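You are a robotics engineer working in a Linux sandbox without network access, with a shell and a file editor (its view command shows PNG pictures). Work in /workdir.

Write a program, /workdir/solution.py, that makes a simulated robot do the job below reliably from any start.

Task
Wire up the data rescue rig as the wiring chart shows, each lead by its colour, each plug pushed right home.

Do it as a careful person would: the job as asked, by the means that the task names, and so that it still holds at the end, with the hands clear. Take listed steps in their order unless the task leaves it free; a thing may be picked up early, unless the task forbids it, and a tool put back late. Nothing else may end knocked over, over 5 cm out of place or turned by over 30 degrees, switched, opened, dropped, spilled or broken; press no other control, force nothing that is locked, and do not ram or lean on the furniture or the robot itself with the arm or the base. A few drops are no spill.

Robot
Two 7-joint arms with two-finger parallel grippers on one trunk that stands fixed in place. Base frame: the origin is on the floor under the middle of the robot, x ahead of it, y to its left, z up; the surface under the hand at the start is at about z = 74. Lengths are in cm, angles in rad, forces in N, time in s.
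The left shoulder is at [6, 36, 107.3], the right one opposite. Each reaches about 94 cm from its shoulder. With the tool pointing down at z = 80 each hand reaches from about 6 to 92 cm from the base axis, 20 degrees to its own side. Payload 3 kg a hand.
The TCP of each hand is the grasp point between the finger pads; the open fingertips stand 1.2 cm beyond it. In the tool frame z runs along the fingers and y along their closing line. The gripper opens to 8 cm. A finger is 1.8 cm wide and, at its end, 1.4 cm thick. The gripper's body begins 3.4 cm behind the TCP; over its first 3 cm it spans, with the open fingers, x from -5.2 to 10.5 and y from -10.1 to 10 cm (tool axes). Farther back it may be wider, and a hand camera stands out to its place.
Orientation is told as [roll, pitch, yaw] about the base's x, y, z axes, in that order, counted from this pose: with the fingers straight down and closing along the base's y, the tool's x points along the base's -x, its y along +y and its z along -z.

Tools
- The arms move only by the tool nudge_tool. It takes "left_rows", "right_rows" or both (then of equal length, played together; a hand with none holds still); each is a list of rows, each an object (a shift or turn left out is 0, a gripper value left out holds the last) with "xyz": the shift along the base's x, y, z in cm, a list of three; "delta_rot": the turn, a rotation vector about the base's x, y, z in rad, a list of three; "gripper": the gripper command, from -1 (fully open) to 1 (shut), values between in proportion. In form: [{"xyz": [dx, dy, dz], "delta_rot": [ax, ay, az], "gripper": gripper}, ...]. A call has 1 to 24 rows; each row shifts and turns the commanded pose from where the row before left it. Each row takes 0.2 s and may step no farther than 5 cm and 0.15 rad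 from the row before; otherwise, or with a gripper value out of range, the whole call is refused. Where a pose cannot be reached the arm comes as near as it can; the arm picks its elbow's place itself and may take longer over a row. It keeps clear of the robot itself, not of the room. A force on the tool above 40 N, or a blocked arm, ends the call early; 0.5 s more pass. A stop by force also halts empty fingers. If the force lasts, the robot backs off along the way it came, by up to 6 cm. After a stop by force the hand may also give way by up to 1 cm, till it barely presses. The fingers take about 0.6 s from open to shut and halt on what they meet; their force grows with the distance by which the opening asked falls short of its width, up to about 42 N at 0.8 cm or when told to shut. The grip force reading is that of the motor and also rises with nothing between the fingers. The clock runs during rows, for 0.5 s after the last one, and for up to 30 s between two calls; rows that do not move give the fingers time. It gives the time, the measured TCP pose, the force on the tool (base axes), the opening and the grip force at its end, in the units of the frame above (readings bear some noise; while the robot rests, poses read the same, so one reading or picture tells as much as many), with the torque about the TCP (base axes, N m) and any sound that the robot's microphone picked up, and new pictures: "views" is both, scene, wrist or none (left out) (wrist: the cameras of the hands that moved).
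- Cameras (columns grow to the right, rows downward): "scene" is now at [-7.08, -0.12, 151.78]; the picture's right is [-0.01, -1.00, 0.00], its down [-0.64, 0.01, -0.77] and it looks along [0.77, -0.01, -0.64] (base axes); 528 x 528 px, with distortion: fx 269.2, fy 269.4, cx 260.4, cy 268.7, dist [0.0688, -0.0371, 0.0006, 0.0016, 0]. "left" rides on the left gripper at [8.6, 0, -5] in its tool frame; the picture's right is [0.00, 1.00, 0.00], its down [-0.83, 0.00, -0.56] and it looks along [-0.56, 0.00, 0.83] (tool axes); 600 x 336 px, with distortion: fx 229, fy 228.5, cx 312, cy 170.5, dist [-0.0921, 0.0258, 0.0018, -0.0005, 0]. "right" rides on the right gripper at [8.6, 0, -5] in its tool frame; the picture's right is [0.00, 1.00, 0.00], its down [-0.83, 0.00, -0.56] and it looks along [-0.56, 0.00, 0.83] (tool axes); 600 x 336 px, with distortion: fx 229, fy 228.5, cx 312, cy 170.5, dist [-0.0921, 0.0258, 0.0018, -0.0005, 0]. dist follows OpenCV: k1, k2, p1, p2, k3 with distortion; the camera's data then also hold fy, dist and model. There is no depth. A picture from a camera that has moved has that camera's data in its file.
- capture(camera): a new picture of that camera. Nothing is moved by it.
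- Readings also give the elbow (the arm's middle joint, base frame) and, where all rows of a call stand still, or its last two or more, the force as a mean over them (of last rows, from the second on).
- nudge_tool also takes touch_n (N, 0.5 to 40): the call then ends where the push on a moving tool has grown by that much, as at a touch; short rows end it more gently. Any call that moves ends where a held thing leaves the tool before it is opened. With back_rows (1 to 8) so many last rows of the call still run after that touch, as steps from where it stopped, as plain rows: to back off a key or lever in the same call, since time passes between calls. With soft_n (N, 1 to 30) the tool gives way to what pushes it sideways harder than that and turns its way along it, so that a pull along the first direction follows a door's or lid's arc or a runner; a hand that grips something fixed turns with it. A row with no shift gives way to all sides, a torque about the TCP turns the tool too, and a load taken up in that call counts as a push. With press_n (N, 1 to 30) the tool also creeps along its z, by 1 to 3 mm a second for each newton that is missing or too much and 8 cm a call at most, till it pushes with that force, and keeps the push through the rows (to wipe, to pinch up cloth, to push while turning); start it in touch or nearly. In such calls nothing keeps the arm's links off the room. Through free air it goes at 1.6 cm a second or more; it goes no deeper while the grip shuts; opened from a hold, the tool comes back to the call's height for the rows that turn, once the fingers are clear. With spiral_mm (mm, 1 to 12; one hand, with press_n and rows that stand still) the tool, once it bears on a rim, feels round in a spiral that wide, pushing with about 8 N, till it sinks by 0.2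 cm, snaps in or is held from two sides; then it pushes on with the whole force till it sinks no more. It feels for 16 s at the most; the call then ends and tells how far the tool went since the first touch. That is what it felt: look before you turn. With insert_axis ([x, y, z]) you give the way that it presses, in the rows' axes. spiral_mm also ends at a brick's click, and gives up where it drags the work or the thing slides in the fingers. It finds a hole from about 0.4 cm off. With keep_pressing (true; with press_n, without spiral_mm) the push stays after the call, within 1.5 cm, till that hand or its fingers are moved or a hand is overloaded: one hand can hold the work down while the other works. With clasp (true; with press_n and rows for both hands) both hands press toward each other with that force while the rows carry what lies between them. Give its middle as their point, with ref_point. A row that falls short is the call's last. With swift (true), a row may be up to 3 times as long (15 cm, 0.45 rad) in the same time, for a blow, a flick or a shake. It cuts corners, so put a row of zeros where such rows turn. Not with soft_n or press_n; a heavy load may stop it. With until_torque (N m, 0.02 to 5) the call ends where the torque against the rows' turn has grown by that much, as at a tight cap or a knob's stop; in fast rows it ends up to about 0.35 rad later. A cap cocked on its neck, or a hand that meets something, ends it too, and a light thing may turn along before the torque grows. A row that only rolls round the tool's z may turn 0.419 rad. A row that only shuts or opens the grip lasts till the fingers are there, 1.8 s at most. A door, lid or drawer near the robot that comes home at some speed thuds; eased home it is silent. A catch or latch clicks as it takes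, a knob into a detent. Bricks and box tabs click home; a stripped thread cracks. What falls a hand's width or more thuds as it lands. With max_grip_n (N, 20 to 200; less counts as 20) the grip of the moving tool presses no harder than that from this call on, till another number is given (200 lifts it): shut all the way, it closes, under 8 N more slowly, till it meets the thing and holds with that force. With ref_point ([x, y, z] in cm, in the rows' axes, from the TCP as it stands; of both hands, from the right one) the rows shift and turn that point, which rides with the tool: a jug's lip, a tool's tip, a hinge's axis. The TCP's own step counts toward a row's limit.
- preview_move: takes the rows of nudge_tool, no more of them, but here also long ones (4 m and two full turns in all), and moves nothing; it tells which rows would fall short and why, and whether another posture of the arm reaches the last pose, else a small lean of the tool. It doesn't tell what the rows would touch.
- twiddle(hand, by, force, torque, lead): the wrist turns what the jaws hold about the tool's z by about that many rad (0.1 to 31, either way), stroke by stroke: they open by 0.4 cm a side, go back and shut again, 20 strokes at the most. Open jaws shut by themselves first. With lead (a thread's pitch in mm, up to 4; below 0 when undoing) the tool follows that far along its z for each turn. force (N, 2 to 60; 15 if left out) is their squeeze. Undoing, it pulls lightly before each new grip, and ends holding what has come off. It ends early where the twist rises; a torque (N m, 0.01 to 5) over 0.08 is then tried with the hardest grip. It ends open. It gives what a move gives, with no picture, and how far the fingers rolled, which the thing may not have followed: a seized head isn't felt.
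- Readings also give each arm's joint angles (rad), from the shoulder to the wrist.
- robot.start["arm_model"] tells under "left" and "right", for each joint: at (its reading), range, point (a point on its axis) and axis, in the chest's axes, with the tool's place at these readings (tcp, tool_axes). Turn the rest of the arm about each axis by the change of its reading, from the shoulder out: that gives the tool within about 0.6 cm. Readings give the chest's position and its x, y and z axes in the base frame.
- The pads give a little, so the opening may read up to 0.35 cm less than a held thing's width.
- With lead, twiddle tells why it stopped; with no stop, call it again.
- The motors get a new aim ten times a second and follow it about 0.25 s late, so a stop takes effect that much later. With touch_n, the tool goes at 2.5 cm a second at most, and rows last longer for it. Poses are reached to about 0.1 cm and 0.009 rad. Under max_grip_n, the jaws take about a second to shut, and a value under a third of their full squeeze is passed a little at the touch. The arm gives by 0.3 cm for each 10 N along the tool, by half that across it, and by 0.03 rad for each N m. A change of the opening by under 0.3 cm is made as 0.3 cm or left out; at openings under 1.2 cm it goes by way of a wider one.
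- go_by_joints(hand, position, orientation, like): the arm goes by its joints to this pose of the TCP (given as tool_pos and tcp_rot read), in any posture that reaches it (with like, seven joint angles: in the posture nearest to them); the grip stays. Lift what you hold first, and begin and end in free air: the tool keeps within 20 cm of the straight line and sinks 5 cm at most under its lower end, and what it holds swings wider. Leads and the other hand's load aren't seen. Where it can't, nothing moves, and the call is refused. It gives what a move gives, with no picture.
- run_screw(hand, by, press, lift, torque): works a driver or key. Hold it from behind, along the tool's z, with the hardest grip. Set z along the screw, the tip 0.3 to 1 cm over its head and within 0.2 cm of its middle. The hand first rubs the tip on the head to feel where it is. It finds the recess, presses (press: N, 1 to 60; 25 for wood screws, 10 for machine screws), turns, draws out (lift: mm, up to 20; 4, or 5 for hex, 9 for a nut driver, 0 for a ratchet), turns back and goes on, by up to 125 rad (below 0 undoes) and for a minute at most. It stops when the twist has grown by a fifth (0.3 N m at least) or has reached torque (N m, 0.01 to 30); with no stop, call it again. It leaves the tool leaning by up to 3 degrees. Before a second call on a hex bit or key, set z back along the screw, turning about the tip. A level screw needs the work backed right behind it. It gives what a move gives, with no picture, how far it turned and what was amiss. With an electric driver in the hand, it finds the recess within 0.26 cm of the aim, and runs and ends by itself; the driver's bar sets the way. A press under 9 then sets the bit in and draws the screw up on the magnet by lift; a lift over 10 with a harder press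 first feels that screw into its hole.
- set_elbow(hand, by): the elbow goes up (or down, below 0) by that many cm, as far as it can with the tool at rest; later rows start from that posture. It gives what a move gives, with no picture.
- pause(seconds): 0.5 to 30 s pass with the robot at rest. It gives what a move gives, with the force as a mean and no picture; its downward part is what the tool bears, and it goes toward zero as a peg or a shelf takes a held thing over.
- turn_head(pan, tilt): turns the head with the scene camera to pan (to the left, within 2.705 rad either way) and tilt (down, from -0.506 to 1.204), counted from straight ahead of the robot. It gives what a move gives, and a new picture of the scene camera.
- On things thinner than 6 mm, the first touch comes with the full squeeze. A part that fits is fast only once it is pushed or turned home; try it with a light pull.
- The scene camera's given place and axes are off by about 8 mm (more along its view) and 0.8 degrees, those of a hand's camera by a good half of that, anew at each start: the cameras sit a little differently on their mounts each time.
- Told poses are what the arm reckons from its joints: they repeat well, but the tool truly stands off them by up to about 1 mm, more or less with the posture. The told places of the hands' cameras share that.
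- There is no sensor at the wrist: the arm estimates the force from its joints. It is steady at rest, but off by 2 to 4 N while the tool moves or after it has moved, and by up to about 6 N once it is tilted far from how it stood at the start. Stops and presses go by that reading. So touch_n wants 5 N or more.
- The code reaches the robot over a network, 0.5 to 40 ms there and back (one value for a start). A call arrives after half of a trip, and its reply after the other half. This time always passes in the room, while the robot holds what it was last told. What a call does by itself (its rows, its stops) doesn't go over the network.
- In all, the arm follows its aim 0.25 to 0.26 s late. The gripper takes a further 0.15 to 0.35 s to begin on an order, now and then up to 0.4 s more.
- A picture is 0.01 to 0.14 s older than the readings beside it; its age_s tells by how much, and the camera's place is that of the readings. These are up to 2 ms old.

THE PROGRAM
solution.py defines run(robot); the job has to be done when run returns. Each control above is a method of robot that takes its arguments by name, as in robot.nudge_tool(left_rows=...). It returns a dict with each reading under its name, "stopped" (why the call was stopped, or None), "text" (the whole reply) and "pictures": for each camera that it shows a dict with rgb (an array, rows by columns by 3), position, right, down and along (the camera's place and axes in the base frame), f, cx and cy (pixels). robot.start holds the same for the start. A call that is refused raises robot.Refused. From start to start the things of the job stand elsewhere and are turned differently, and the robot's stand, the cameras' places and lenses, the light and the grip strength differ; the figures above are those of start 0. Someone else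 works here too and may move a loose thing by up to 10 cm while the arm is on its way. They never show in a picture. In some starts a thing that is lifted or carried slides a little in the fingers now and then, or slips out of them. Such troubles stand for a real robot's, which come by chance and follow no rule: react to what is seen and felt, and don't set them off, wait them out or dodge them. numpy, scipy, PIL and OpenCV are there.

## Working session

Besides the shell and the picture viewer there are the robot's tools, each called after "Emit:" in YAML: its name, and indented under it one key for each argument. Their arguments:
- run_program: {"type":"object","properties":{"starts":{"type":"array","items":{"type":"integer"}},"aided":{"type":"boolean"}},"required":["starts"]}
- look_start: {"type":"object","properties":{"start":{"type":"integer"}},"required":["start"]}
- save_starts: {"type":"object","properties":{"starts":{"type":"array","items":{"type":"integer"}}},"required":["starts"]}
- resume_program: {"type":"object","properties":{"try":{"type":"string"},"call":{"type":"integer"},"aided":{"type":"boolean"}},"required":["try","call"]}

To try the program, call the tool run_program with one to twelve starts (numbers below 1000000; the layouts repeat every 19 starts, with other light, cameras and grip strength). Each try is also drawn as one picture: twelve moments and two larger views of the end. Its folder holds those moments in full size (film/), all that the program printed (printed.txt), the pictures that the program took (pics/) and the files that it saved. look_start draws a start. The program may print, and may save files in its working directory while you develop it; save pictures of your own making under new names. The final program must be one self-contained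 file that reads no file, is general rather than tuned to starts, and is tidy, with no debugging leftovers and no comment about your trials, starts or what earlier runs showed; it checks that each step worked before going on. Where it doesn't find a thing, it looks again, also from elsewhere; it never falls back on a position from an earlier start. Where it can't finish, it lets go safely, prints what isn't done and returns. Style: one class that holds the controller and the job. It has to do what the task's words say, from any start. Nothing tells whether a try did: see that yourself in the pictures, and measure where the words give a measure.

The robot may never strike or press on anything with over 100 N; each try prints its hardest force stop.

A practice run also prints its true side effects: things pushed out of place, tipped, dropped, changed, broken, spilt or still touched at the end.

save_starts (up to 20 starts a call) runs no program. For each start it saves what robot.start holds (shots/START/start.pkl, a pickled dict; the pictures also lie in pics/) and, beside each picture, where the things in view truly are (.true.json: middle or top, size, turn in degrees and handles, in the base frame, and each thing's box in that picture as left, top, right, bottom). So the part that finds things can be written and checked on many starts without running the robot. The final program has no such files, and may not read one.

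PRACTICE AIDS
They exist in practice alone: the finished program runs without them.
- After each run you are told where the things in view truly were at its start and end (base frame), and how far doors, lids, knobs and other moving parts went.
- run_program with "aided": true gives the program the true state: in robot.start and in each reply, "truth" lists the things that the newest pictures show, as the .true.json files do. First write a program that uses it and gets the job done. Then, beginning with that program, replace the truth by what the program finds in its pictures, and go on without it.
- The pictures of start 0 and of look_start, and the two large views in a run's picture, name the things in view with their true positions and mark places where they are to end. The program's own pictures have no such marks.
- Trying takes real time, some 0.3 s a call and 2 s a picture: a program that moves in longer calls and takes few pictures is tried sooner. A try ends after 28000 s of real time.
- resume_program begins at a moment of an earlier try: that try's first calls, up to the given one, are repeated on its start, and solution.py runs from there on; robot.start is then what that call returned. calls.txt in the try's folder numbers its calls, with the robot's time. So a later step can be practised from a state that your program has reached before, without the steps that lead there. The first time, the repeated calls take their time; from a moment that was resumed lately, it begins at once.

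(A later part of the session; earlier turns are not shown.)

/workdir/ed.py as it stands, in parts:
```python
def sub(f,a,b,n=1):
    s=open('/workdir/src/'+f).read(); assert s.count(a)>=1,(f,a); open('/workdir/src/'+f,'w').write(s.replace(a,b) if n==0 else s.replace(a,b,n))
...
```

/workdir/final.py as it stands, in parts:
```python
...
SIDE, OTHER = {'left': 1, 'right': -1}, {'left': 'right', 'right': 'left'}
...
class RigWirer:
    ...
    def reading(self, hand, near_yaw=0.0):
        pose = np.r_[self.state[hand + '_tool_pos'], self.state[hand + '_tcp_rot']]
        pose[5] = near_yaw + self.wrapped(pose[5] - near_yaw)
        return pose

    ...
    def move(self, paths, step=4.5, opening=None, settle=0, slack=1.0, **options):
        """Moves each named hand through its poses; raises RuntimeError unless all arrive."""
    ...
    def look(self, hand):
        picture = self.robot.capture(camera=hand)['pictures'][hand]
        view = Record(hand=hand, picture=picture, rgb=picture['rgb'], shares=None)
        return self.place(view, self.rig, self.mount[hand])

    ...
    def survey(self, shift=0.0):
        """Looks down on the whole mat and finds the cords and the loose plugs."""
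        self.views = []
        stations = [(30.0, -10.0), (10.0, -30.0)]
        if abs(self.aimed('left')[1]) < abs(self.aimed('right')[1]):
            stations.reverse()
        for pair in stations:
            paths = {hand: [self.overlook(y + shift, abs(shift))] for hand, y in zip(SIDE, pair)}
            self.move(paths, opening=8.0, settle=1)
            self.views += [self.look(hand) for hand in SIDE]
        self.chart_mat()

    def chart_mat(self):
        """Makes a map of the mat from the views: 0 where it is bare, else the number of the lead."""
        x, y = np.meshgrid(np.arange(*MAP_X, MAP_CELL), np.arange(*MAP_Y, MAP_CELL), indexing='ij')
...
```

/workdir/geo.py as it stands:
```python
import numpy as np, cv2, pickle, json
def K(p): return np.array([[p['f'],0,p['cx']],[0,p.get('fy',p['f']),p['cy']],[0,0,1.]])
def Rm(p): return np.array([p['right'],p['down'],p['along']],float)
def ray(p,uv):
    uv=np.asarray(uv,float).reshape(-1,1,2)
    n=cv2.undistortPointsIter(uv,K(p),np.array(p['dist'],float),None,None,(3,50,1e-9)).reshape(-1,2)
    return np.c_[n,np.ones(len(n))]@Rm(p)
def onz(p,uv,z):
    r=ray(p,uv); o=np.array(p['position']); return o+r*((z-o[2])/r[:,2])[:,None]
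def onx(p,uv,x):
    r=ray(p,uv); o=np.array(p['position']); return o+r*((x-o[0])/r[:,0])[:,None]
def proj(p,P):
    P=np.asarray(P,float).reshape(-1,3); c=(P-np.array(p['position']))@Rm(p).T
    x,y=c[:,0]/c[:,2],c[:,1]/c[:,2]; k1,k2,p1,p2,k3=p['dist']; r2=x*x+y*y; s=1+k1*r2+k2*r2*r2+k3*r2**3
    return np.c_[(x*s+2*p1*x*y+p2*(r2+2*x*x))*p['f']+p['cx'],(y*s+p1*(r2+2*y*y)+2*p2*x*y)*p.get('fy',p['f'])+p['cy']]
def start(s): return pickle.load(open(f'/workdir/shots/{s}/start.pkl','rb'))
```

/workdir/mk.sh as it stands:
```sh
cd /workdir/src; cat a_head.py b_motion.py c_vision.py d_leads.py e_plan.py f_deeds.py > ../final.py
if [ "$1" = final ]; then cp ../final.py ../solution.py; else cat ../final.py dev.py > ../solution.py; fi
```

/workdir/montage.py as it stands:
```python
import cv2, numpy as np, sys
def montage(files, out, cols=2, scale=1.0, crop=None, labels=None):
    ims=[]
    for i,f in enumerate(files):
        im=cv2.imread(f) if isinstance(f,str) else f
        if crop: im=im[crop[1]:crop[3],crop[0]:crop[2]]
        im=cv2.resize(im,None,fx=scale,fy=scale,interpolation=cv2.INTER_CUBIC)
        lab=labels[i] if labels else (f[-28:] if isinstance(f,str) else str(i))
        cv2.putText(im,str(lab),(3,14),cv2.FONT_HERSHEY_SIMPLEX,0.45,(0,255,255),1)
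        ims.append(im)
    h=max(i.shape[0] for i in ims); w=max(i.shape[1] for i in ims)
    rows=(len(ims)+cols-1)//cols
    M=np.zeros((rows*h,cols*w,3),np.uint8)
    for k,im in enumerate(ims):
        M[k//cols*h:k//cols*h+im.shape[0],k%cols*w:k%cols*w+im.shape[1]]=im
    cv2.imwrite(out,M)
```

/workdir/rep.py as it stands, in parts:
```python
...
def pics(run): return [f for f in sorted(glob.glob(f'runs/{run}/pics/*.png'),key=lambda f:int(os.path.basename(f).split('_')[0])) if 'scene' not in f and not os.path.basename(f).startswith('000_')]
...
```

```bash
cd /workdir && python - <<'E'
import re,glob,numpy as np
for f in ['runs/084_start1097/log.txt','runs/084_start1099/log.txt']:
    last={}
    L=open(f).read().splitlines()
    for i,l in enumerate(L):
        m=re.match(r'\s+([\d.]+) (left|right) \[(.*?)\] lag \[(.*?)\] F \[(.*?)\]',l)
        if not m: continue
        h=m[2]; lag=np.array(m[4].split(),float); F=np.array(m[5].split(),float)
        if np.linalg.norm(F)>5: continue
        if h in last and np.linalg.norm(lag-last[h][0])>0.25:
            print(f[-14:],'\n   ',last[h][1][:150],'\n   ',l[:150])
        last[h]=(lag,l)
E
```

```text
rt1097/log.txt 
         582.3 left [-27.23  57.11  30.34  -0.29  -0.11  -0.31] lag [ 0.83 -0.09 -0.34] F [ 1.  0. -1.] 3.22 [ 0.3 -0.8 -0.8  2.6 -0.6  1.2 -0.1]   
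         622.0 left [-26.45  57.02  30.03   0.23  -0.11  -0.14] lag [ 0.05 -0.   -0.03] F [ 2. -0. -1.] 8.0 [ 0.4 -0.8 -0.9  2.6 -0.6  1.2 -0.1]  
rt1099/log.txt 
         385.2 right [ -2.91 -26.18   4.03   0.11  -6.47  -0.14] lag [-0.45 -0.08  0.01] F [ 0. -2. -0.] 1.42 [ 0.5  0.6 -0.1  2.2  0.1  0.3  0.3]   
         397.7 right [ -1.17 -26.16   3.81  -0.4   -6.7    0.09] lag [0. 0. 0.] F [-2. -2.  1.] 1.42 [ 0.5  0.6 -0.1  2.1  0.1  0.3  0.3]  stopped in row 
```

```bash
cd /workdir && python - <<'E'
import re,glob,numpy as np
for f,hh in [('runs/084_start1097/log.txt','left'),('runs/084_start1099/log.txt','right')]:
    out=[]
    L=open(f).read().splitlines()
    for i,l in enumerate(L):
        m=re.match(r'\s+([\d.]+) (left|right) \[(.*?)\] lag \[(.*?)\] F \[(.*?)\]',l)
        if l.startswith('  PLAN'): out.append('\n'+l[:20])
        if not m or m[2]!=hh: continue
        lag=np.array(m[4].split(),float); F=np.array(m[5].split(),float)
        if np.linalg.norm(F)>5: continue
        out.append('%.2f'%lag[0])
    print(f,' '.join(out))
# overall
mx=[]
for f in sorted(glob.glob('runs/0[68]*/log.txt')):
    v=[]
    for l in open(f):
        m=re.match(r'\s+([\d.]+) (left|right) \[(.*?)\] lag \[(.*?)\] F \[(.*?)\]',l)
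        if m and np.linalg.norm(np.array(m[5].split(),float))<4 and float(m[3].split()[2])>8: v.append(np.linalg.norm(np.array(m[4].split(),float)))
    if v: mx.append(np.percentile(v,95))
print(np.sort(np.round(mx,2)))
E
```

```text
runs/084_start1097/log.txt 
  PLAN grasp red [-1 0.04 0.07 0.08 0.07 0.09 0.03 0.07 0.07 0.08 0.09 0.06 0.12 0.08 0.06 
  PLAN grasp yellow  0.07 
  PLAN grasp yellow  0.13 0.08 0.10 0.10 0.06 0.04 0.07 0.12 0.12 0.11 0.07 0.17 0.08 0.09 
  PLAN carry red [-1 0.12 0.18 0.14 0.15 0.20 0.20 0.19 
  PLAN grasp red [-1 0.15 0.22 0.24 0.22 0.22 0.19 0.17 0.19 0.18 0.24 0.23 0.25 0.24 
  PLAN rake blue [ - 0.19 
  PLAN grasp blue [- 0.15 
  PLAN carry blue [- 0.33 
  PLAN grasp blue [- 0.32 
  PLAN rake green [  0.52 
  PLAN carry green [ 0.57 
  PLAN grasp green [ 0.51 
  PLAN grasp green [ 0.66 0.71 0.63 0.70 0.73 0.83 0.05 0.04 0.01 -0.00 -0.04 -0.01 -0.04 -0.05 -0.01 -0.03 -0.04 -0.01 -0.01 -0.06 -0.07 0.00 -0.03 -0.05 -0.03 0.02
runs/084_start1099/log.txt 
  PLAN grasp yellow  0.03 
  PLAN rake yellow [ -0.18 
  PLAN grasp yellow  -0.32 
  PLAN grasp red [-1 -0.25 
  PLAN grasp red [-1 -0.38 
  PLAN rake blue [ - -0.46 -0.46 -0.41 -0.45 -0.45 -0.36 -0.36 
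  PLAN grasp blue [- -0.49 
  PLAN grasp green [ -0.47 -0.51 -0.46 -0.43 -0.45 -0.47 -0.53 -0.44 -0.47 -0.41 -0.48 -0.47 -0.45 0.00 -0.01 -0.06 -0.03 -0.03 0.04 0.00 -0.03 0.02 0.01 -0.02 -0.03 -0.07 -0.10 -0.05 -0.08 -0.10 
  PLAN rake blue [-5 -0.25 
  PLAN grasp blue [- -0.12 
  PLAN grasp green [ -0.25 -0.25 -0.25 -0.27 -0.21 -0.34 -0.31 -0.30 -0.32 -0.29 -0.31 -0.34 -0.22 -0.12 -0.23 -0.23 
  PLAN carry green [ -0.30 -0.26 -0.34 -0.30 -0.31 -0.25 -0.24 -0.33 -0.25 
  PLAN grasp green [ -0.30 -0.35 -0.26 -0.32 -0.31 -0.37 -0.35 -0.30 -0.33 -0.32 -0.33 -0.36 -0.35 -0.23 -0.24 -0.29 -0.31 -0.30 -0.27 -0.34 -0.28 -0.34 -0.29 -0.29 -0.28 -0.21 -0.28 -0.28 -0.30 -0.29 -0.29
[0.1  0.13 0.15 0.19 0.25 0.25 0.25 0.27 0.27 0.28 0.29 0.29 0.29 0.31
 0.31 0.31 0.32 0.34 0.34 0.35 0.37 0.39 0.39 0.42 0.44 0.44 0.55 0.56
 0.61 0.62 0.68 0.72 0.88]
```

```bash
cd /workdir && python - <<'E'
from ed import *
sub('d_leads.py',"""            self.move(paths, opening=8.0, settle=1)
            self.views += [self.look(hand) for hand in SIDE]
        self.chart_mat()
""","""            self.move(paths, opening=8.0, settle=1)
            self.views += [self.look(hand) for hand in SIDE]
        for hand in SIDE:
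            self.aim[hand][:3] = self.reading(hand)[:3]
        self.chart_mat()
""")
sub('d_leads.py','''"""Looks down on the whole mat and finds the cords and the loose plugs."""''','''"""Looks down on the whole mat and finds the cords and the loose plugs. While the hands rest in
        free air, their aim is reckoned anew from where they are."""''')
E
bash mk.sh; python -c "import solution"; awk 'length>120' final.py
```

```text
(no output)
```

Emit:
run_program:
  starts: [1101,1102,1103,1104,1105,1106,1107,1108,1109,1110,1187,1112]

```text
start 1101: the program ran to its end; ended at 814 s after 533 calls; force stops 0; side effects: none; picture: runs/085_start1101/film.png
truly, at the start (base frame, cm): red lead middle [54.3, 17.2, 74.3]; red plug middle [55.7, 38.3, 74.6], turned 8.0 degrees; red plug middle [42.7, 1.0, 74.6], turned 118.0 degrees; yellow lead middle [60.8, 8.6, 74.3]; yellow plug middle [61.0, 34.1, 74.6], turned 1.0 degrees; yellow plug middle [62.0, -16.8, 74.6], turned -172.0 degrees; blue lead middle [49.2, 4.2, 74.2]; blue plug middle [54.9, 25.5, 74.5], turned -15.0 degrees; blue plug middle [43.7, -17.1, 74.5], turned 165.0 degrees; green lead middle [58.5, -5.8, 74.3]; green plug middle [54.3, 16.0, 74.7], turned 11.0 degrees; green plug middle [61.0, -27.8, 74.6], turned -179.0 degrees; cleaning pen middle [59.9, 54.7, 80.3], turned -90.0 degrees; screen cleaner middle [53.3, 54.7, 79.6], turned -90.0 degrees; lithium cell middle [61.7, -49.7, 75.3], turned 90.0 degrees; lithium cell middle [56.5, -49.7, 75.3], turned -90.0 degrees
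truly, at the end (base frame, cm): red lead middle [52.3, 24.5, 75.5]; red plug middle [62.2, 35.3, 77.2], turned -90.0 degrees; red plug middle [62.2, 17.7, 77.2], turned -90.0 degrees; yellow lead middle [51.3, 17.6, 75.2]; yellow plug middle [62.2, 27.7, 77.2], turned -90.0 degrees; yellow plug middle [62.2, 2.2, 77.2], turned -90.0 degrees; blue lead middle [52.4, 5.9, 75.3]; blue plug middle [62.2, 11.3, 77.2], turned -90.0 degrees; blue plug middle [62.2, -2.6, 77.2], turned -90.0 degrees; green lead middle [51.3, -19.0, 75.5]; green plug middle [62.4, -12.2, 77.2], turned -90.0 degrees; green plug middle [62.4, -21.1, 77.2], turned -90.0 degrees; soft brush middle [50.0, 61.3, 79.9], turned -90.0 degrees; screen cleaner middle [53.3, 54.7, 79.6], turned -90.0 degrees; swab tube middle [56.6, 61.3, 79.7], turned -90.0 degrees; cleaning pen middle [59.9, 54.7, 80.3], turned -90.0 degrees
All eight plugs are home.
 0:g-b. 1:r-b 2:g-b. 3:r-g 4:r-g 5:d-g. 6:c-g 7:g-gR. 8:r-y 9:c-y 10:d-y. 11:c-r 12:d-r. 13:r-y 14:g-y. 15:g-r. p0.02 p0.03 p0.07 p0.01 p0.02 p0.04 p-0.04 p0.03

start 1102: the program ran to its end; ended at 689 s after 462 calls; force stops 0; side effects: none; picture: runs/085_start1102/film.png
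truly, at the start (base frame, cm): red lead middle [58.3, 14.7, 74.3]; red plug middle [57.6, 36.7, 74.6], turned 2.0 degrees; red plug middle [59.1, -7.3, 74.6], turned -178.0 degrees; yellow lead middle [47.4, 7.7, 74.3]; yellow plug middle [46.6, 33.2, 74.6], turned 2.0 degrees; yellow plug middle [48.3, -17.8, 74.6], turned -178.0 degrees; blue lead middle [53.2, -3.2, 74.2]; blue plug middle [53.5, 18.8, 74.5], turned -1.0 degrees; blue plug middle [53.0, -25.2, 74.5], turned 179.0 degrees; green lead middle [55.4, -16.5, 74.3]; green plug middle [55.1, 5.7, 74.6], turned 1.0 degrees; green plug middle [55.8, -38.7, 74.6], turned -179.0 degrees; wiring chart middle [87.6, -3.7, 87.3], turned -94.0 degrees; cleaning pen middle [59.9, 49.7, 80.3], turned -90.0 degrees; screen cleaner middle [53.3, 49.7, 79.6], turned -90.0 degrees
truly, at the end (base frame, cm): red lead middle [51.7, 23.8, 75.8]; red plug middle [62.2, 30.3, 77.2], turned -90.0 degrees; red plug middle [62.2, 12.7, 77.2], turned 90.0 degrees; yellow lead middle [50.2, 10.0, 75.5]; yellow plug middle [62.2, 22.7, 77.2], turned -90.0 degrees; yellow plug middle [62.2, -2.8, 77.2], turned -90.0 degrees; blue lead middle [51.5, 1.3, 75.6]; blue plug middle [62.2, 6.3, 77.2], turned -90.0 degrees; blue plug middle [62.2, -7.6, 77.2], turned -90.0 degrees; green lead middle [50.9, -22.8, 75.5]; green plug middle [62.4, -17.2, 77.2], turned -90.0 degrees; green plug middle [62.4, -26.1, 77.2], turned -90.0 degrees; soft brush middle [50.0, 56.3, 79.9], turned -90.0 degrees; screen cleaner middle [53.3, 49.7, 79.6], turned -90.0 degrees; swab tube middle [56.6, 56.3, 79.7], turned -90.0 degrees; cleaning pen middle [59.9, 49.7, 80.3], turned -90.0 degrees
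All eight plugs are home.
 0:g-y. 1:g-y. 2:d-g. 3:c-g 4:g-g. 5:r-b 6:d-b. 7:g-b. 8:r-r 9:d-r. 10:c-r 11:g-r. p0.02 p-0.01 p-0.04 p-0.03 p-0.00 p-0.01 p0.03 p-0.03

start 1103: the program ran to its end; ended at 757 s after 491 calls; force stops 0; side effects: none; picture: runs/085_start1103/film.png
truly, at the start (base frame, cm): red lead middle [58.9, 4.9, 74.3]; red plug middle [59.6, 26.4, 74.6], turned -11.0 degrees; red plug middle [59.7, -16.6, 74.6], turned 171.0 degrees; yellow lead middle [53.4, 10.0, 74.3]; yellow plug middle [56.4, 35.3, 74.6], turned -7.0 degrees; yellow plug middle [50.5, -15.4, 74.6], turned 173.0 degrees; blue lead middle [65.4, 5.6, 74.2]; blue plug middle [65.4, 27.6, 74.5], turned 0.0 degrees; blue plug middle [65.4, -16.4, 74.5], turned 180.0 degrees; green lead middle [55.2, -7.1, 74.4]; green plug middle [61.4, 13.2, 74.7], turned -38.0 degrees; green plug middle [54.8, -29.0, 74.6], turned 172.0 degrees; cleaning pen middle [64.9, 49.7, 80.3], turned -90.0 degrees; screen cleaner middle [58.3, 49.7, 79.6], turned -90.0 degrees; lithium cell middle [61.5, -54.7, 75.3], turned -90.0 degrees; lithium cell middle [66.7, -54.7, 75.3], turned 90.0 degrees
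truly, at the end (base frame, cm): red lead middle [56.3, 21.9, 75.4]; red plug middle [67.2, 30.3, 77.2], turned -90.0 degrees; red plug middle [67.2, 12.7, 77.2], turned -90.0 degrees; yellow lead middle [55.2, 10.1, 75.5]; yellow plug middle [67.2, 22.7, 77.2], turned -90.0 degrees; yellow plug middle [67.2, -2.8, 77.2], turned -90.0 degrees; blue lead middle [56.1, -1.9, 75.5]; blue plug middle [67.2, 6.3, 77.2], turned -90.0 degrees; blue plug middle [67.2, -7.6, 77.2], turned -90.0 degrees; green lead middle [56.9, -18.9, 75.5]; green plug middle [67.4, -17.2, 77.2], turned -90.0 degrees; green plug middle [67.4, -26.1, 77.2], turned -90.0 degrees; soft brush middle [55.0, 56.3, 79.9], turned -90.0 degrees; screen cleaner middle [58.3, 49.7, 79.6], turned -90.0 degrees; swab tube middle [61.6, 56.3, 79.7], turned -90.0 degrees; cleaning pen middle [64.9, 49.7, 80.3], turned -90.0 degrees
All eight plugs are home.
 0:g-g. 1:r-g 2:g-g. 3:g-y. 4:g-y. 5:c-r 6:d-r. 7:g-r. 8:r-b 9:r-b 10:c-b 11:d-b. 12:c-b 13:g-b. p0.01 p0.07 p-0.02 p0.01 p0.02 p0.05 p0.09 p-0.07

start 1104: the program ran to its end; ended at 678 s after 460 calls; force stops 0; side effects: none; picture: runs/085_start1104/film.png
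truly, at the start (base frame, cm): red lead middle [49.1, 25.5, 74.3]; red plug middle [52.3, 47.3, 74.6], turned -9.0 degrees; red plug middle [45.8, 3.7, 74.6], turned 171.0 degrees; yellow lead middle [51.0, 7.3, 74.3]; yellow plug middle [52.7, 32.8, 74.6], turned -4.0 degrees; yellow plug middle [49.5, -18.2, 74.6], turned 176.0 degrees; blue lead middle [58.0, 8.0, 74.2]; blue plug middle [57.7, 30.0, 74.5], turned 1.0 degrees; blue plug middle [58.4, -14.0, 74.5], turned -179.0 degrees; green lead middle [55.0, -4.8, 74.3]; green plug middle [56.3, 17.4, 74.6], turned -3.0 degrees; green plug middle [53.8, -26.9, 74.6], turned 177.0 degrees; cleaning pen middle [59.9, 59.7, 80.3], turned -90.0 degrees; screen cleaner middle [53.3, 59.7, 79.6], turned -90.0 degrees; wiring chart middle [86.9, 4.6, 87.3], turned -95.0 degrees; soft brush middle [50.0, 66.3, 79.9], turned -90.0 degrees
truly, at the end (base frame, cm): red lead middle [51.2, 31.6, 75.5]; red plug middle [62.2, 40.3, 77.2], turned -90.0 degrees; red plug middle [62.2, 22.7, 77.2], turned -90.0 degrees; yellow lead middle [50.3, 19.0, 75.2]; yellow plug middle [62.2, 32.7, 77.2], turned -90.0 degrees; yellow plug middle [62.2, 7.2, 77.2], turned -90.0 degrees; blue lead middle [52.0, 7.8, 75.5]; blue plug middle [62.2, 16.3, 77.2], turned -90.0 degrees; blue plug middle [62.2, 2.4, 77.2], turned -90.0 degrees; green lead middle [51.0, -13.1, 75.5]; green plug middle [62.4, -7.2, 77.2], turned -90.0 degrees; green plug middle [62.4, -16.1, 77.2], turned -90.0 degrees; soft brush middle [50.0, 66.3, 79.9], turned -90.0 degrees; screen cleaner middle [53.3, 59.7, 79.6], turned -90.0 degrees; swab tube middle [56.6, 66.3, 79.7], turned -90.0 degrees; cleaning pen middle [59.9, 59.7, 80.3], turned -90.0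 degrees
All eight plugs are home.
 0:g-r. 1:g-y. 2:g-y. 3:c-r 4:g-r. 5:r-b 6:d-b. 7:d-g. 8:g-g. 9:r-b 10:g-bT1.00. p0.06 p0.00 p-0.02 p-0.01 p0.07 p-0.01 p-0.02 p0.05

start 1105: the program ran to its end; ended at 708 s after 474 calls; force stops 0; side effects: none; picture: runs/085_start1105/film.png
truly, at the start (base frame, cm): red lead middle [57.0, 14.0, 74.7]; red plug middle [56.9, 35.4, 74.6], turned -7.0 degrees; red plug middle [51.2, -5.5, 74.8], turned 140.0 degrees; yellow lead middle [46.4, -6.5, 74.3]; yellow plug middle [47.1, 19.0, 74.6], turned -2.0 degrees; yellow plug middle [45.7, -32.0, 74.6], turned 178.0 degrees; blue lead middle [50.9, 4.2, 74.2]; blue plug middle [52.5, 25.1, 74.5], turned -27.0 degrees; blue plug middle [52.8, -17.6, 74.5], turned 177.0 degrees; green lead middle [58.4, -4.0, 74.3]; green plug middle [58.3, 18.2, 74.6], turned 0.0 degrees; green plug middle [58.5, -26.2, 74.6], turned -180.0 degrees; cleaning pen middle [59.9, 49.7, 80.3], turned -90.0 degrees; screen cleaner middle [53.3, 49.7, 79.6], turned -90.0 degrees; soft brush middle [50.0, 56.3, 79.9], turned -90.0 degrees; swab tube middle [56.6, 56.3, 79.7], turned -90.0 degrees
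truly, at the end (base frame, cm): red lead middle [51.6, 23.3, 75.5]; red plug middle [62.2, 30.3, 77.2], turned -90.0 degrees; red plug middle [62.2, 12.7, 77.2], turned -90.0 degrees; yellow lead middle [50.8, 8.2, 75.5]; yellow plug middle [62.2, 22.7, 77.2], turned -90.0 degrees; yellow plug middle [62.2, -2.8, 77.2], turned -90.0 degrees; blue lead middle [51.9, 1.8, 75.3]; blue plug middle [62.2, 6.3, 77.2], turned -90.0 degrees; blue plug middle [62.2, -7.6, 77.2], turned -90.0 degrees; green lead middle [51.2, -23.8, 75.6]; green plug middle [62.4, -17.2, 77.2], turned -90.0 degrees; green plug middle [62.4, -26.1, 77.2], turned -90.0 degrees; soft brush middle [50.0, 56.3, 79.9], turned -90.0 degrees; screen cleaner middle [53.3, 49.7, 79.6], turned -90.0 degrees; swab tube middle [56.6, 56.3, 79.7], turned -90.0 degrees; cleaning pen middle [59.9, 49.7, 80.3], turned -90.0 degrees
Setback: the left hand did not get down to its place
All eight plugs are home.
 0:d-b. 1:g-y. 2:g-y. 3:r-g 4:d-g. 5:c-g 6:g-g. 7:g-b. 8:r-r 9:d-r. 10:c-rD0.02 11:c-r! 12:g-r. p0.03 p0.00 p-0.05 p0.06 p0.04 p0.09 p-0.02 p0.01

start 1106: the program ran to its end; ended at 740 s after 480 calls; force stops 0; side effects: none; picture: runs/085_start1106/film.png
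truly, at the start (base frame, cm): red lead middle [49.8, 4.1, 74.4]; red plug middle [55.5, 25.2, 74.6], turned -15.0 degrees; red plug middle [43.4, -16.9, 74.6], turned 163.0 degrees; yellow lead middle [50.3, 7.0, 74.3]; yellow plug middle [49.5, 32.5, 74.6], turned 2.0 degrees; yellow plug middle [51.4, -18.5, 74.6], turned -178.0 degrees; blue lead middle [60.8, -10.3, 74.2]; blue plug middle [60.6, 11.7, 74.5], turned 1.0 degrees; blue plug middle [61.1, -32.3, 74.5], turned -179.0 degrees; green lead middle [54.1, -7.0, 74.3]; green plug middle [55.2, 15.1, 74.6], turned -3.0 degrees; green plug middle [53.1, -29.2, 74.6], turned 177.0 degrees; screen cleaner middle [53.3, 54.7, 79.6], turned -90.0 degrees; cleaning pen middle [59.9, 54.7, 80.3], turned -90.0 degrees; soft brush middle [50.0, 61.3, 79.9], turned -90.0 degrees; swab tube middle [56.6, 61.3, 79.7], turned -90.0 degrees
truly, at the end (base frame, cm): red lead middle [54.8, 22.1, 75.9]; red plug middle [62.2, 35.3, 77.2], turned 90.0 degrees; red plug middle [62.2, 17.7, 77.2], turned -90.0 degrees; yellow lead middle [50.4, 14.4, 75.2]; yellow plug middle [62.2, 27.7, 77.2], turned -90.0 degrees; yellow plug middle [62.2, 2.2, 77.2], turned -90.0 degrees; blue lead middle [51.5, 2.3, 75.6]; blue plug middle [62.2, 11.3, 77.2], turned -90.0 degrees; blue plug middle [62.2, -2.6, 77.2], turned -90.0 degrees; green lead middle [51.9, -20.0, 75.7]; green plug middle [62.4, -12.2, 77.2], turned -90.0 degrees; green plug middle [62.4, -21.1, 77.2], turned -90.0 degrees; soft brush middle [50.0, 61.3, 79.9], turned -90.0 degrees; screen cleaner middle [53.3, 54.7, 79.6], turned -90.0 degrees; swab tube middle [56.6, 61.3, 79.7], turned -90.0 degrees; cleaning pen middle [59.9, 54.7, 80.3], turned -90.0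 degrees
All eight plugs are home.
 0:g-r. 1:d-y. 2:c-r 3:g-y. 4:g-r. 5:B-b 6:g-b. 7:c-g 8:d-g. 9:g-gT1.32. 10:c-b 11:g-b. p-0.02 p0.02 p0.06 p-0.02 p-0.10 p0.02 p0.03 p0.01

start 1107: the program ran to its end; ended at 633 s after 442 calls; force stops 0; side effects: none; picture: runs/085_start1107/film.png
truly, at the start (base frame, cm): red lead middle [45.3, 10.4, 74.3]; red plug middle [47.3, 32.4, 74.6], turned -5.0 degrees; red plug middle [43.2, -11.5, 74.6], turned 175.0 degrees; yellow lead middle [59.1, 8.6, 74.3]; yellow plug middle [58.4, 34.2, 74.6], turned 2.0 degrees; yellow plug middle [59.9, -16.9, 74.6], turned -178.0 degrees; blue lead middle [56.6, -6.6, 74.2]; blue plug middle [53.1, 15.1, 74.5], turned 9.0 degrees; blue plug middle [60.3, -28.3, 74.5], turned -171.0 degrees; green lead middle [54.0, -17.8, 74.3]; green plug middle [57.3, 4.2, 74.7], turned -9.0 degrees; green plug middle [50.8, -39.7, 74.6], turned 172.0 degrees; cleaning pen middle [59.9, 44.7, 80.3], turned -90.0 degrees; screen cleaner middle [53.3, 44.7, 79.6], turned -90.0 degrees; soft brush middle [50.0, 51.3, 79.9], turned -90.0 degrees; swab tube middle [56.6, 51.3, 79.7], turned -90.0 degrees
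truly, at the end (base frame, cm): red lead middle [51.2, 16.9, 75.6]; red plug middle [62.2, 25.3, 77.2], turned -90.0 degrees; red plug middle [62.2, 7.7, 77.2], turned -90.0 degrees; yellow lead middle [50.3, 5.8, 75.3]; yellow plug middle [62.2, 17.7, 77.2], turned -90.0 degrees; yellow plug middle [62.2, -7.8, 77.2], turned -90.0 degrees; blue lead middle [51.0, -5.4, 75.6]; blue plug middle [62.2, 1.3, 77.2], turned -90.0 degrees; blue plug middle [62.2, -12.6, 77.2], turned -90.0 degrees; green lead middle [50.8, -27.8, 75.6]; green plug middle [62.4, -22.2, 77.2], turned -90.0 degrees; green plug middle [62.4, -31.1, 77.2], turned -90.0 degrees; soft brush middle [50.0, 51.3, 79.9], turned -90.0 degrees; swab tube middle [56.6, 51.3, 79.7], turned -90.0 degrees; screen cleaner middle [53.3, 44.7, 79.6], turned -90.0 degrees; lithium cell middle [56.5, -59.7, 75.3], turned -90.0 degrees
All eight plugs are home.
 0:g-g. 1:r-g 2:g-g. 3:d-b. 4:g-y. 5:g-r. 6:g-r. 7:r-y 8:g-y. 9:c-b 10:g-b. p-0.01 p0.03 p-0.00 p0.05 p0.09 p-0.02 p0.06 p-0.07

start 1108: the program ran to its end; ended at 682 s after 465 calls; force stops 0; side effects: none; picture: runs/085_start1108/film.png
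truly, at the start (base frame, cm): red lead middle [44.4, 4.2, 74.3]; red plug middle [42.9, 26.2, 74.6], turned 4.0 degrees; red plug middle [45.8, -17.7, 74.6], turned -176.0 degrees; yellow lead middle [58.9, 13.1, 74.3]; yellow plug middle [58.0, 38.7, 74.6], turned 2.0 degrees; yellow plug middle [60.7, -12.3, 74.6], turned -173.0 degrees; blue lead middle [57.3, -0.3, 74.4]; blue plug middle [62.4, 21.1, 74.5], turned -14.0 degrees; blue plug middle [53.7, -22.0, 74.5], turned 173.0 degrees; green lead middle [59.0, -12.6, 74.3]; green plug middle [60.4, 9.6, 74.6], turned -4.0 degrees; green plug middle [57.6, -34.7, 74.6], turned 176.0 degrees; wiring chart middle [85.8, 9.6, 87.3], turned -94.0 degrees; cleaning pen middle [59.9, 49.7, 80.3], turned -90.0 degrees; screen cleaner middle [53.3, 49.7, 79.6], turned -90.0 degrees; soft brush middle [50.0, 56.3, 79.9], turned -90.0 degrees
truly, at the end (base frame, cm): red lead middle [51.2, 21.7, 75.5]; red plug middle [62.2, 30.3, 77.2], turned -90.0 degrees; red plug middle [62.2, 12.7, 77.2], turned -90.0 degrees; yellow lead middle [51.7, 12.1, 75.3]; yellow plug middle [62.2, 22.7, 77.2], turned -90.0 degrees; yellow plug middle [62.2, -2.8, 77.2], turned -90.0 degrees; blue lead middle [51.0, -1.1, 75.6]; blue plug middle [62.2, 6.3, 77.2], turned -90.0 degrees; blue plug middle [62.2, -7.6, 77.2], turned -90.0 degrees; green lead middle [51.2, -23.7, 75.5]; green plug middle [62.4, -17.2, 77.2], turned -90.0 degrees; green plug middle [62.4, -26.1, 77.2], turned -90.0 degrees; soft brush middle [50.0, 56.3, 79.9], turned -90.0 degrees; screen cleaner middle [53.3, 49.7, 79.6], turned -90.0 degrees; swab tube middle [56.6, 56.3, 79.7], turned -90.0 degrees; cleaning pen middle [59.9, 49.7, 80.3], turned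 -90.0 degrees
All eight plugs are home.
 0:g-r. 1:g-y. 2:g-r. 3:r-y 4:g-y. 5:d-b. 6:c-b 7:g-b. 8:r-g 9:d-g. 10:c-g 11:g-g. p-0.04 p-0.01 p0.04 p0.09 p0.03 p0.09 p-0.07 p0.08

start 1109: the program ran to its end; ended at 695 s after 456 calls; force stops 0; side effects: none; picture: runs/085_start1109/film.png
truly, at the start (base frame, cm): red lead middle [45.6, 1.9, 74.3]; red plug middle [46.0, 23.9, 74.6], turned -1.0 degrees; red plug middle [45.2, -20.1, 74.6], turned 179.0 degrees; yellow lead middle [57.5, 6.2, 74.3]; yellow plug middle [54.3, 31.5, 74.6], turned 7.0 degrees; yellow plug middle [60.7, -19.1, 74.6], turned -173.0 degrees; blue lead middle [47.8, -16.4, 74.2]; blue plug middle [52.0, 5.2, 74.5], turned -11.0 degrees; blue plug middle [43.8, -38.0, 74.5], turned 169.0 degrees; green lead middle [55.7, -14.4, 74.3]; green plug middle [54.5, 7.6, 74.6], turned 8.0 degrees; green plug middle [55.0, -36.6, 74.6], turned 177.0 degrees; cleaning pen middle [59.9, 44.7, 80.3], turned -90.0 degrees; screen cleaner middle [53.3, 44.7, 79.6], turned -90.0 degrees; lithium cell middle [56.5, -59.7, 75.3], turned -90.0 degrees; lithium cell middle [61.7, -59.7, 75.3], turned 90.0 degrees
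truly, at the end (base frame, cm): red lead middle [51.2, 16.7, 75.5]; red plug middle [62.2, 25.3, 77.2], turned -90.0 degrees; red plug middle [62.2, 7.7, 77.2], turned -90.0 degrees; yellow lead middle [51.7, 6.0, 75.3]; yellow plug middle [62.2, 17.7, 77.2], turned -90.0 degrees; yellow plug middle [62.2, -7.8, 77.2], turned -90.0 degrees; blue lead middle [51.2, -6.7, 75.6]; blue plug middle [62.2, 1.3, 77.2], turned -90.0 degrees; blue plug middle [62.2, -12.6, 77.2], turned -90.0 degrees; green lead middle [52.0, -30.2, 75.7]; green plug middle [62.4, -22.2, 77.2], turned -90.0 degrees; green plug middle [62.4, -31.1, 77.2], turned -90.0 degrees; soft brush middle [50.0, 51.3, 79.9], turned -90.0 degrees; swab tube middle [56.6, 51.3, 79.7], turned -90.0 degrees; screen cleaner middle [53.3, 44.7, 79.6], turned -90.0 degrees; lithium cell middle [56.5, -59.7, 75.3], turned -90.0 degrees
All eight plugs are home.
 0:g-r. 1:g-y. 2:g-r. 3:r-y 4:g-y. 5:g-b. 6:c-b 7:g-b. 8:c-g 9:d-g. 10:g-gT1.30. p0.04 p0.01 p0.05 p0.03 p0.02 p0.02 p0.03 p0.01

start 1110: the program ran to its end; ended at 720 s after 494 calls; force stops 0; side effects: none; picture: runs/085_start1110/film.png
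truly, at the start (base frame, cm): red lead middle [44.8, 16.9, 74.3]; red plug middle [44.0, 39.0, 74.6], turned 2.0 degrees; red plug middle [45.5, -5.1, 74.6], turned -178.0 degrees; yellow lead middle [49.2, 7.9, 74.3]; yellow plug middle [49.3, 33.4, 74.6], turned 0.0 degrees; yellow plug middle [49.2, -17.7, 74.6], turned 180.0 degrees; blue lead middle [58.5, -3.6, 74.3]; blue plug middle [55.0, 18.1, 74.5], turned 7.0 degrees; blue plug middle [62.2, -25.3, 74.5], turned -174.0 degrees; green lead middle [59.3, -14.7, 74.3]; green plug middle [59.3, 6.8, 74.6], turned 12.0 degrees; green plug middle [60.1, -35.4, 74.6], turned -153.0 degrees; cleaning pen middle [59.9, 49.7, 80.3], turned -90.0 degrees; screen cleaner middle [53.3, 49.7, 79.6], turned -90.0 degrees; swab tube middle [56.6, 56.3, 79.7], turned -90.0 degrees; air blower middle [63.2, 56.3, 80.5], turned -90.0 degrees
truly, at the end (base frame, cm): red lead middle [52.6, 24.8, 75.8]; red plug middle [62.2, 30.3, 77.2], turned -90.0 degrees; red plug middle [62.2, 12.7, 77.2], turned -90.0 degrees; yellow lead middle [50.3, 10.0, 75.4]; yellow plug middle [62.2, 22.7, 77.2], turned -90.0 degrees; yellow plug middle [62.2, -2.8, 77.2], turned -90.0 degrees; blue lead middle [51.1, -1.4, 75.5]; blue plug middle [62.2, 6.3, 77.2], turned -90.0 degrees; blue plug middle [62.2, -7.6, 77.2], turned -90.0 degrees; green lead middle [51.8, -24.7, 75.6]; green plug middle [62.4, -17.2, 77.2], turned -90.0 degrees; green plug middle [62.4, -26.1, 77.2], turned -90.0 degrees; soft brush middle [50.0, 56.3, 79.9], turned -90.0 degrees; screen cleaner middle [53.3, 49.7, 79.6], turned -90.0 degrees; swab tube middle [56.6, 56.3, 79.7], turned -90.0 degrees; cleaning pen middle [59.9, 49.7, 80.3], turned -90.0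 degrees
All eight plugs are home.
 0:g-y. 1:g-y. 2:d-r. 3:g-r. 4:r-b 5:r-b 6:d-b. 7:c-b 8:g-b. 9:c-g 10:d-g. 11:r-g 12:c-g 13:g-g. p0.00 p0.03 p0.09 p0.02 p-0.02 p0.04 p0.06 p-0.02

start 1187: the program ran to its end; ended at 722 s after 478 calls; force stops 0; side effects: none; picture: runs/085_start1187/film.png
truly, at the start (base frame, cm): red lead middle [50.9, 6.2, 74.5]; red plug middle [57.8, 27.1, 74.6], turned -15.0 degrees; red plug middle [46.3, -15.1, 74.6], turned 180.0 degrees; yellow lead middle [45.3, -1.9, 74.3]; yellow plug middle [46.5, 23.6, 74.6], turned -3.0 degrees; yellow plug middle [44.1, -27.4, 74.6], turned 177.0 degrees; blue lead middle [47.2, -14.4, 74.3]; blue plug middle [37.6, 2.7, 72.3], turned 66.0 degrees; blue plug middle [47.0, -35.5, 74.5], turned 167.0 degrees; green lead middle [58.8, -16.5, 74.3]; green plug middle [60.6, 5.7, 74.6], turned -5.0 degrees; green plug middle [57.0, -38.6, 74.6], turned 175.0 degrees; cleaning pen middle [59.9, 39.7, 80.3], turned -90.0 degrees; screen cleaner middle [53.3, 39.7, 79.6], turned -90.0 degrees; swab tube middle [56.6, 46.3, 79.7], turned -90.0 degrees; air blower middle [63.2, 46.3, 80.5], turned -90.0 degrees
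truly, at the end (base frame, cm): red lead middle [51.6, 13.5, 75.6]; red plug middle [62.2, 20.3, 77.2], turned -89.0 degrees; red plug middle [62.2, 2.7, 77.2], turned -90.0 degrees; yellow lead middle [50.3, 0.1, 75.4]; yellow plug middle [62.2, 12.7, 77.2], turned -90.0 degrees; yellow plug middle [62.2, -12.8, 77.2], turned -90.0 degrees; blue lead middle [51.8, -8.6, 75.6]; blue plug middle [62.2, -3.7, 77.2], turned 90.0 degrees; blue plug middle [62.2, -17.6, 77.2], turned 90.0 degrees; green lead middle [51.4, -34.3, 75.5]; green plug middle [62.4, -27.2, 77.2], turned -90.0 degrees; green plug middle [62.4, -36.1, 77.2], turned -90.0 degrees; soft brush middle [50.0, 46.3, 79.9], turned -90.0 degrees; swab tube middle [56.6, 46.3, 79.7], turned -90.0 degrees; screen cleaner middle [53.3, 39.7, 79.6], turned -90.0 degrees; lithium cell middle [56.5, -64.7, 75.3], turned -90.0 degrees
All eight plugs are home.
 0:c-b 1:g-b. 2:g-y. 3:r-g 4:d-g. 5:c-y 6:g-y. 7:g-b. 8:c-g 9:g-g. 10:r-r 11:d-r. 12:g-r. p0.07 p0.08 p0.01 p0.05 p0.05 p-0.01 p0.09 p-0.06

start 1112: the program ran to its end; ended at 790 s after 516 calls; force stops 0; side effects: none; picture: runs/085_start1112/film.png
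truly, at the start (base frame, cm): red lead middle [48.0, 17.3, 74.3]; red plug middle [51.8, 39.0, 74.6], turned -10.0 degrees; red plug middle [44.2, -4.4, 74.6], turned 170.0 degrees; yellow lead middle [52.8, -4.5, 74.3]; yellow plug middle [50.5, 21.0, 74.6], turned 5.0 degrees; yellow plug middle [54.9, -29.9, 74.6], turned -177.0 degrees; blue lead middle [55.5, -1.5, 74.4]; blue plug middle [56.0, 20.3, 74.5], turned 0.0 degrees; blue plug middle [52.6, -23.1, 74.6], turned 172.0 degrees; green lead middle [55.8, -11.9, 74.4]; green plug middle [58.2, 8.7, 74.6], turned 17.0 degrees; green plug middle [47.4, -32.0, 74.6], turned 163.0 degrees; cleaning pen middle [59.9, 49.7, 80.3], turned -90.0 degrees; wiring chart middle [88.2, -6.6, 87.3], turned -90.0 degrees; screen cleaner middle [53.3, 49.7, 79.6], turned -90.0 degrees; air blower middle [63.2, 56.3, 80.5], turned -90.0 degrees
truly, at the end (base frame, cm): red lead middle [51.2, 21.7, 75.5]; red plug middle [62.2, 30.3, 77.2], turned -90.0 degrees; red plug middle [62.2, 12.7, 77.2], turned -90.0 degrees; yellow lead middle [50.6, 10.6, 75.4]; yellow plug middle [62.2, 22.7, 77.2], turned -90.0 degrees; yellow plug middle [62.2, -2.8, 77.2], turned -90.0 degrees; blue lead middle [51.1, -1.7, 75.5]; blue plug middle [62.2, 6.3, 77.2], turned -90.0 degrees; blue plug middle [62.2, -7.6, 77.2], turned -90.0 degrees; green lead middle [51.0, -22.9, 75.5]; green plug middle [62.4, -17.2, 77.2], turned -90.0 degrees; green plug middle [62.4, -26.1, 77.2], turned -90.0 degrees; soft brush middle [50.0, 56.3, 79.9], turned -90.0 degrees; screen cleaner middle [53.3, 49.7, 79.6], turned -90.0 degrees; swab tube middle [56.6, 56.3, 79.7], turned -90.0 degrees; cleaning pen middle [59.9, 49.7, 80.3], turned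 -90.0 degrees
Setback: stopped in row 12 (left hand): the force on the tool changed by as much as was asked; the commanded pose now lies on the row's line, as far along as the tool got
All eight plugs are home.
 0:g-r. 1:d-y. 2:c-r 3:g-r. 4:d-g. 5:c-y 6:c-y! 7:g-g. 8:g-y. 9:r-b 10:c-b 11:c-b 12:d-b. 13:c-b 14:g-b. p0.02 p0.06 p0.09 p-0.04 p-0.01 p0.02 p0.02 p0.02
```

```bash
cd /workdir && python - <<'E'
import re,glob,numpy as np
mx=[]
for f in sorted(glob.glob('runs/085*/log.txt')):
    v=[]
    for l in open(f):
        m=re.match(r'\s+([\d.]+) (left|right) \[(.*?)\] lag \[(.*?)\] F \[(.*?)\]',l)
        if m and np.linalg.norm(np.array(m[5].split(),float))<4 and float(m[3].split()[2])>8: v.append(np.linalg.norm(np.array(m[4].split(),float)))
    if v: mx.append(np.percentile(v,95))
print(np.sort(np.round(mx,2)))
from rep import pics
from montage import montage
F=pics('085_start1105')
n=[int(l.split()[1]) for l in open('runs/085_start1105/log.txt') if 'draped' in l and '0.02' in l][0]
print(n,F[n])
montage([F[n]],'v/a.png',cols=1,scale=1.5)
E
grep -h draped runs/085_*/log.txt | awk '{print $3,$4}' | sort | uniq -c;  n=$(grep -n "TROUBLE" runs/085_start1112/log.txt | cut -d: -f1); sed -n "$((n-12)),$((n+8))p" runs/085_start1112/log.txt | cut -c1-260
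```

```text
[0.14 0.15 0.15 0.16 0.16 0.16 0.17 0.17 0.19 0.19 0.2  0.2 ]
85 runs/085_start1105/pics/368_left.png
    152 [0. 0.]
      1 [0.01 0.
      1 [0.02 0.
     295.4 left [-15.89  -5.82  15.89  -0.06  -4.13 -89.06] lag [ 0.06 -0.01  0.11] F [-1.  0. -0.] 1.76 [ 0.2  0.4  0.6  2.1 -0.3  0.7 -0.6]  
     297.7 left [-15.9   -5.89  15.96  -0.06  -4.01 -89.06] lag [0.07 0.06 0.04] F [-1.  1.  0.] 8.0 [ 0.2  0.4  0.6  2.1 -0.3  0.7 -0.6]  
   draped 51 [0. 0.] 8.0
CYCLE 6 t 303.0 pic 52 cpu 0.5 seats r-0.10 y-0.05 r-0.04 g0.07
  plugs [('y', -12.9, -11.1, -60.8, 0.0, 0.19), ('b', -12.2, -23.1, -74.6, 0.0, 0.13), ('b', -7.6, 19.7, 86.6, 0.0, 0.1), ('g', -11.8, -7.6, 43.1, 0.0, 0.12)]
  PLAN carry yellow [-12.88 -11.1    0.6    0.     0.   -60.82] cost 6.3 {'hand': 'left', 'pose': array([-15.87,  -5.01,   1.31,   0.  ,  -4.  , -67.82]), 'opening': 1.5, 'width': 0.4, 'path': array([-16.92,   4.7 ,   1.61,   0.  ,  -4.  , -88.99])}
     308.0 right [-26.71 -57.13  30.05   0.11   0.17  -0.19] lag [-0.01  0.1  -0.05] F [0. 1. 1.] 7.94 [-0.2 -0.5 -0.4  2.6 -0.2  1.  -0.4]  
     310.9 left [-15.82  -4.99   9.97  -0.11  -3.9  -67.69] lag [-0.04 -0.02  0.03] F [-1.  1.  1.] 1.47 [ 0.3  0.5  0.4  2.1 -0.4  0.5 -0.2]  
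     312.2 left [-15.84  -4.94   3.87  -0.11  -3.9  -67.69] lag [-0.02 -0.07  0.04] F [1. 0. 2.] 1.47 [ 0.4  0.6  0.4  2.1 -0.4  0.4 -0.1]  
     314.7 left [-15.86  -5.02   1.31  -0.11  -3.9  -67.69] lag [-0.03 -0.06  0.04] F [-0.  1.  2.] 1.47 [ 0.4  0.7  0.3  2.1 -0.5  0.4 -0.1]  
     grip left 0.26 32.5  
     321.6 left [-16.78   4.63   2.58   0.29  -4.3  -88.66] lag [0. 0. 0.] F [-3.  0.  3.] 0.26 [ 0.1  0.6  0.4  2.3 -0.5  0.3 -0.5]  stopped in row 12 (left hand): the force on the tool changed by as much as was asked; the commanded pose now lies on the row's
  TROUBLE stopped in row 12 (left hand): the force on the tool changed by as much as was asked; the commanded pose now lies on the row's line, as far along as the tool got
     322.5 left [-16.84   4.74   3.57   0.    -5.5  -88.77] lag [ 0.06 -0.11  0.01] F [-1.  1.  1.] 0.26 [ 0.1  0.5  0.5  2.3 -0.5  0.3 -0.6]  
     323.9 left [-16.81   4.7    2.49   0.    -6.02 -88.77] lag [0. 0. 0.] F [-1.  1.  0.] 0.26 [ 0.1  0.6  0.4  2.3 -0.5  0.3 -0.6]  stopped in row 2 (left hand): the force on the tool changed by as much as was asked; the commanded pose now lies on the row's 
     grip left 1.44 0.1  
     326.8 left [-16.8    4.79  15.97  -0.4   -5.56 -88.66] lag [-0.01 -0.09  0.03] F [ 0.  0. -0.] 1.44 [-0.2  0.2  0.8  2.4 -0.2  0.5 -0.8]  
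     328.9 left [-16.83   4.75  15.99  -0.4   -5.61 -88.77] lag [ 0.02 -0.05  0.01] F [0. 1. 1.] 7.97 [-0.2  0.2  0.8  2.4 -0.2  0.6 -0.8]  
   draped 56 [0. 0.] 7.97
CYCLE 7 t 334.1 pic 57 cpu 0.0 seats r-0.07 y-0.01 r0.03 g0.06
  plugs [('y', -16.9, -2.4, -77.8, 0.0, 0.14), ('b', -7.5, 19.9, 82.1, 0.0, 0.09), ('b', -12.2, -23.4, -80.2, 0.0, 0.13), ('g', -14.8, 2.4, 80.7, 0.0, 0.13)]
```

View /workdir/v/a.png

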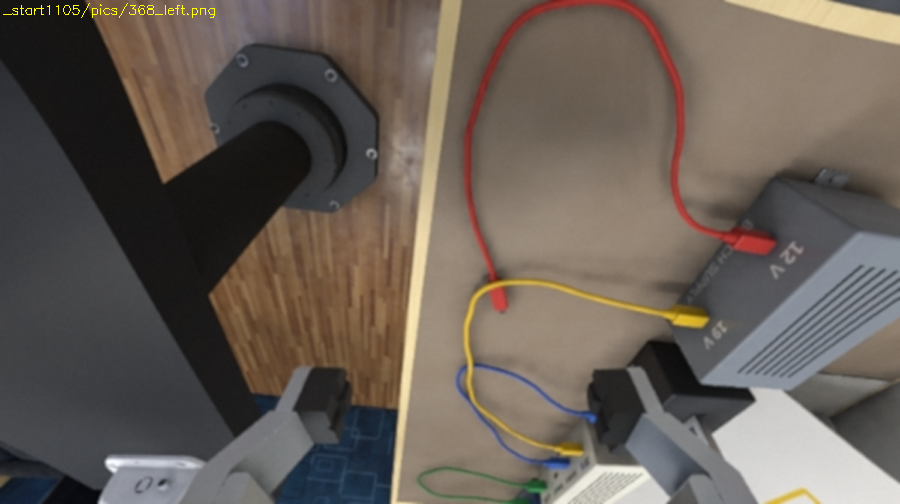

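```bash
cd /workdir && cp -r src src_085 && bash mk.sh final && cp solution.py final_086.py && python -c "import solution" && awk 'length>120' solution.py | wc -l && wc -l solution.py && grep -n "open(\|pickle\|truth\|print(\|^class \|^def " solution.py && grep -n "#" solution.py | grep -v -- "-----" ; python -m pyflakes solution.py 2>&1 | head
```

```text
0
1429 solution.py
65:class RigWirer:
1410:            print('Setback:', trouble)
1421:            print('The rig was not found.')
1425:        print('Not done: ' + ', '.join(missing) if missing else 'All eight plugs are home.')
1428:def run(robot):
39:# How a cord sinks to the bench behind a plug that is in: lengths along it, and heights there.
41:# Log chroma of each lead, counted from that of the mat.
43:# Devices: y from, y to, height, colour.
48:# Other things to keep off (disk, tool stand, its tools, battery tray): x from, x to, y from, y to, height.
51:# The hand without its fingers: x from, x to, half width, height of the underside over the TCP.
python3.13: No module named pyflakes
```

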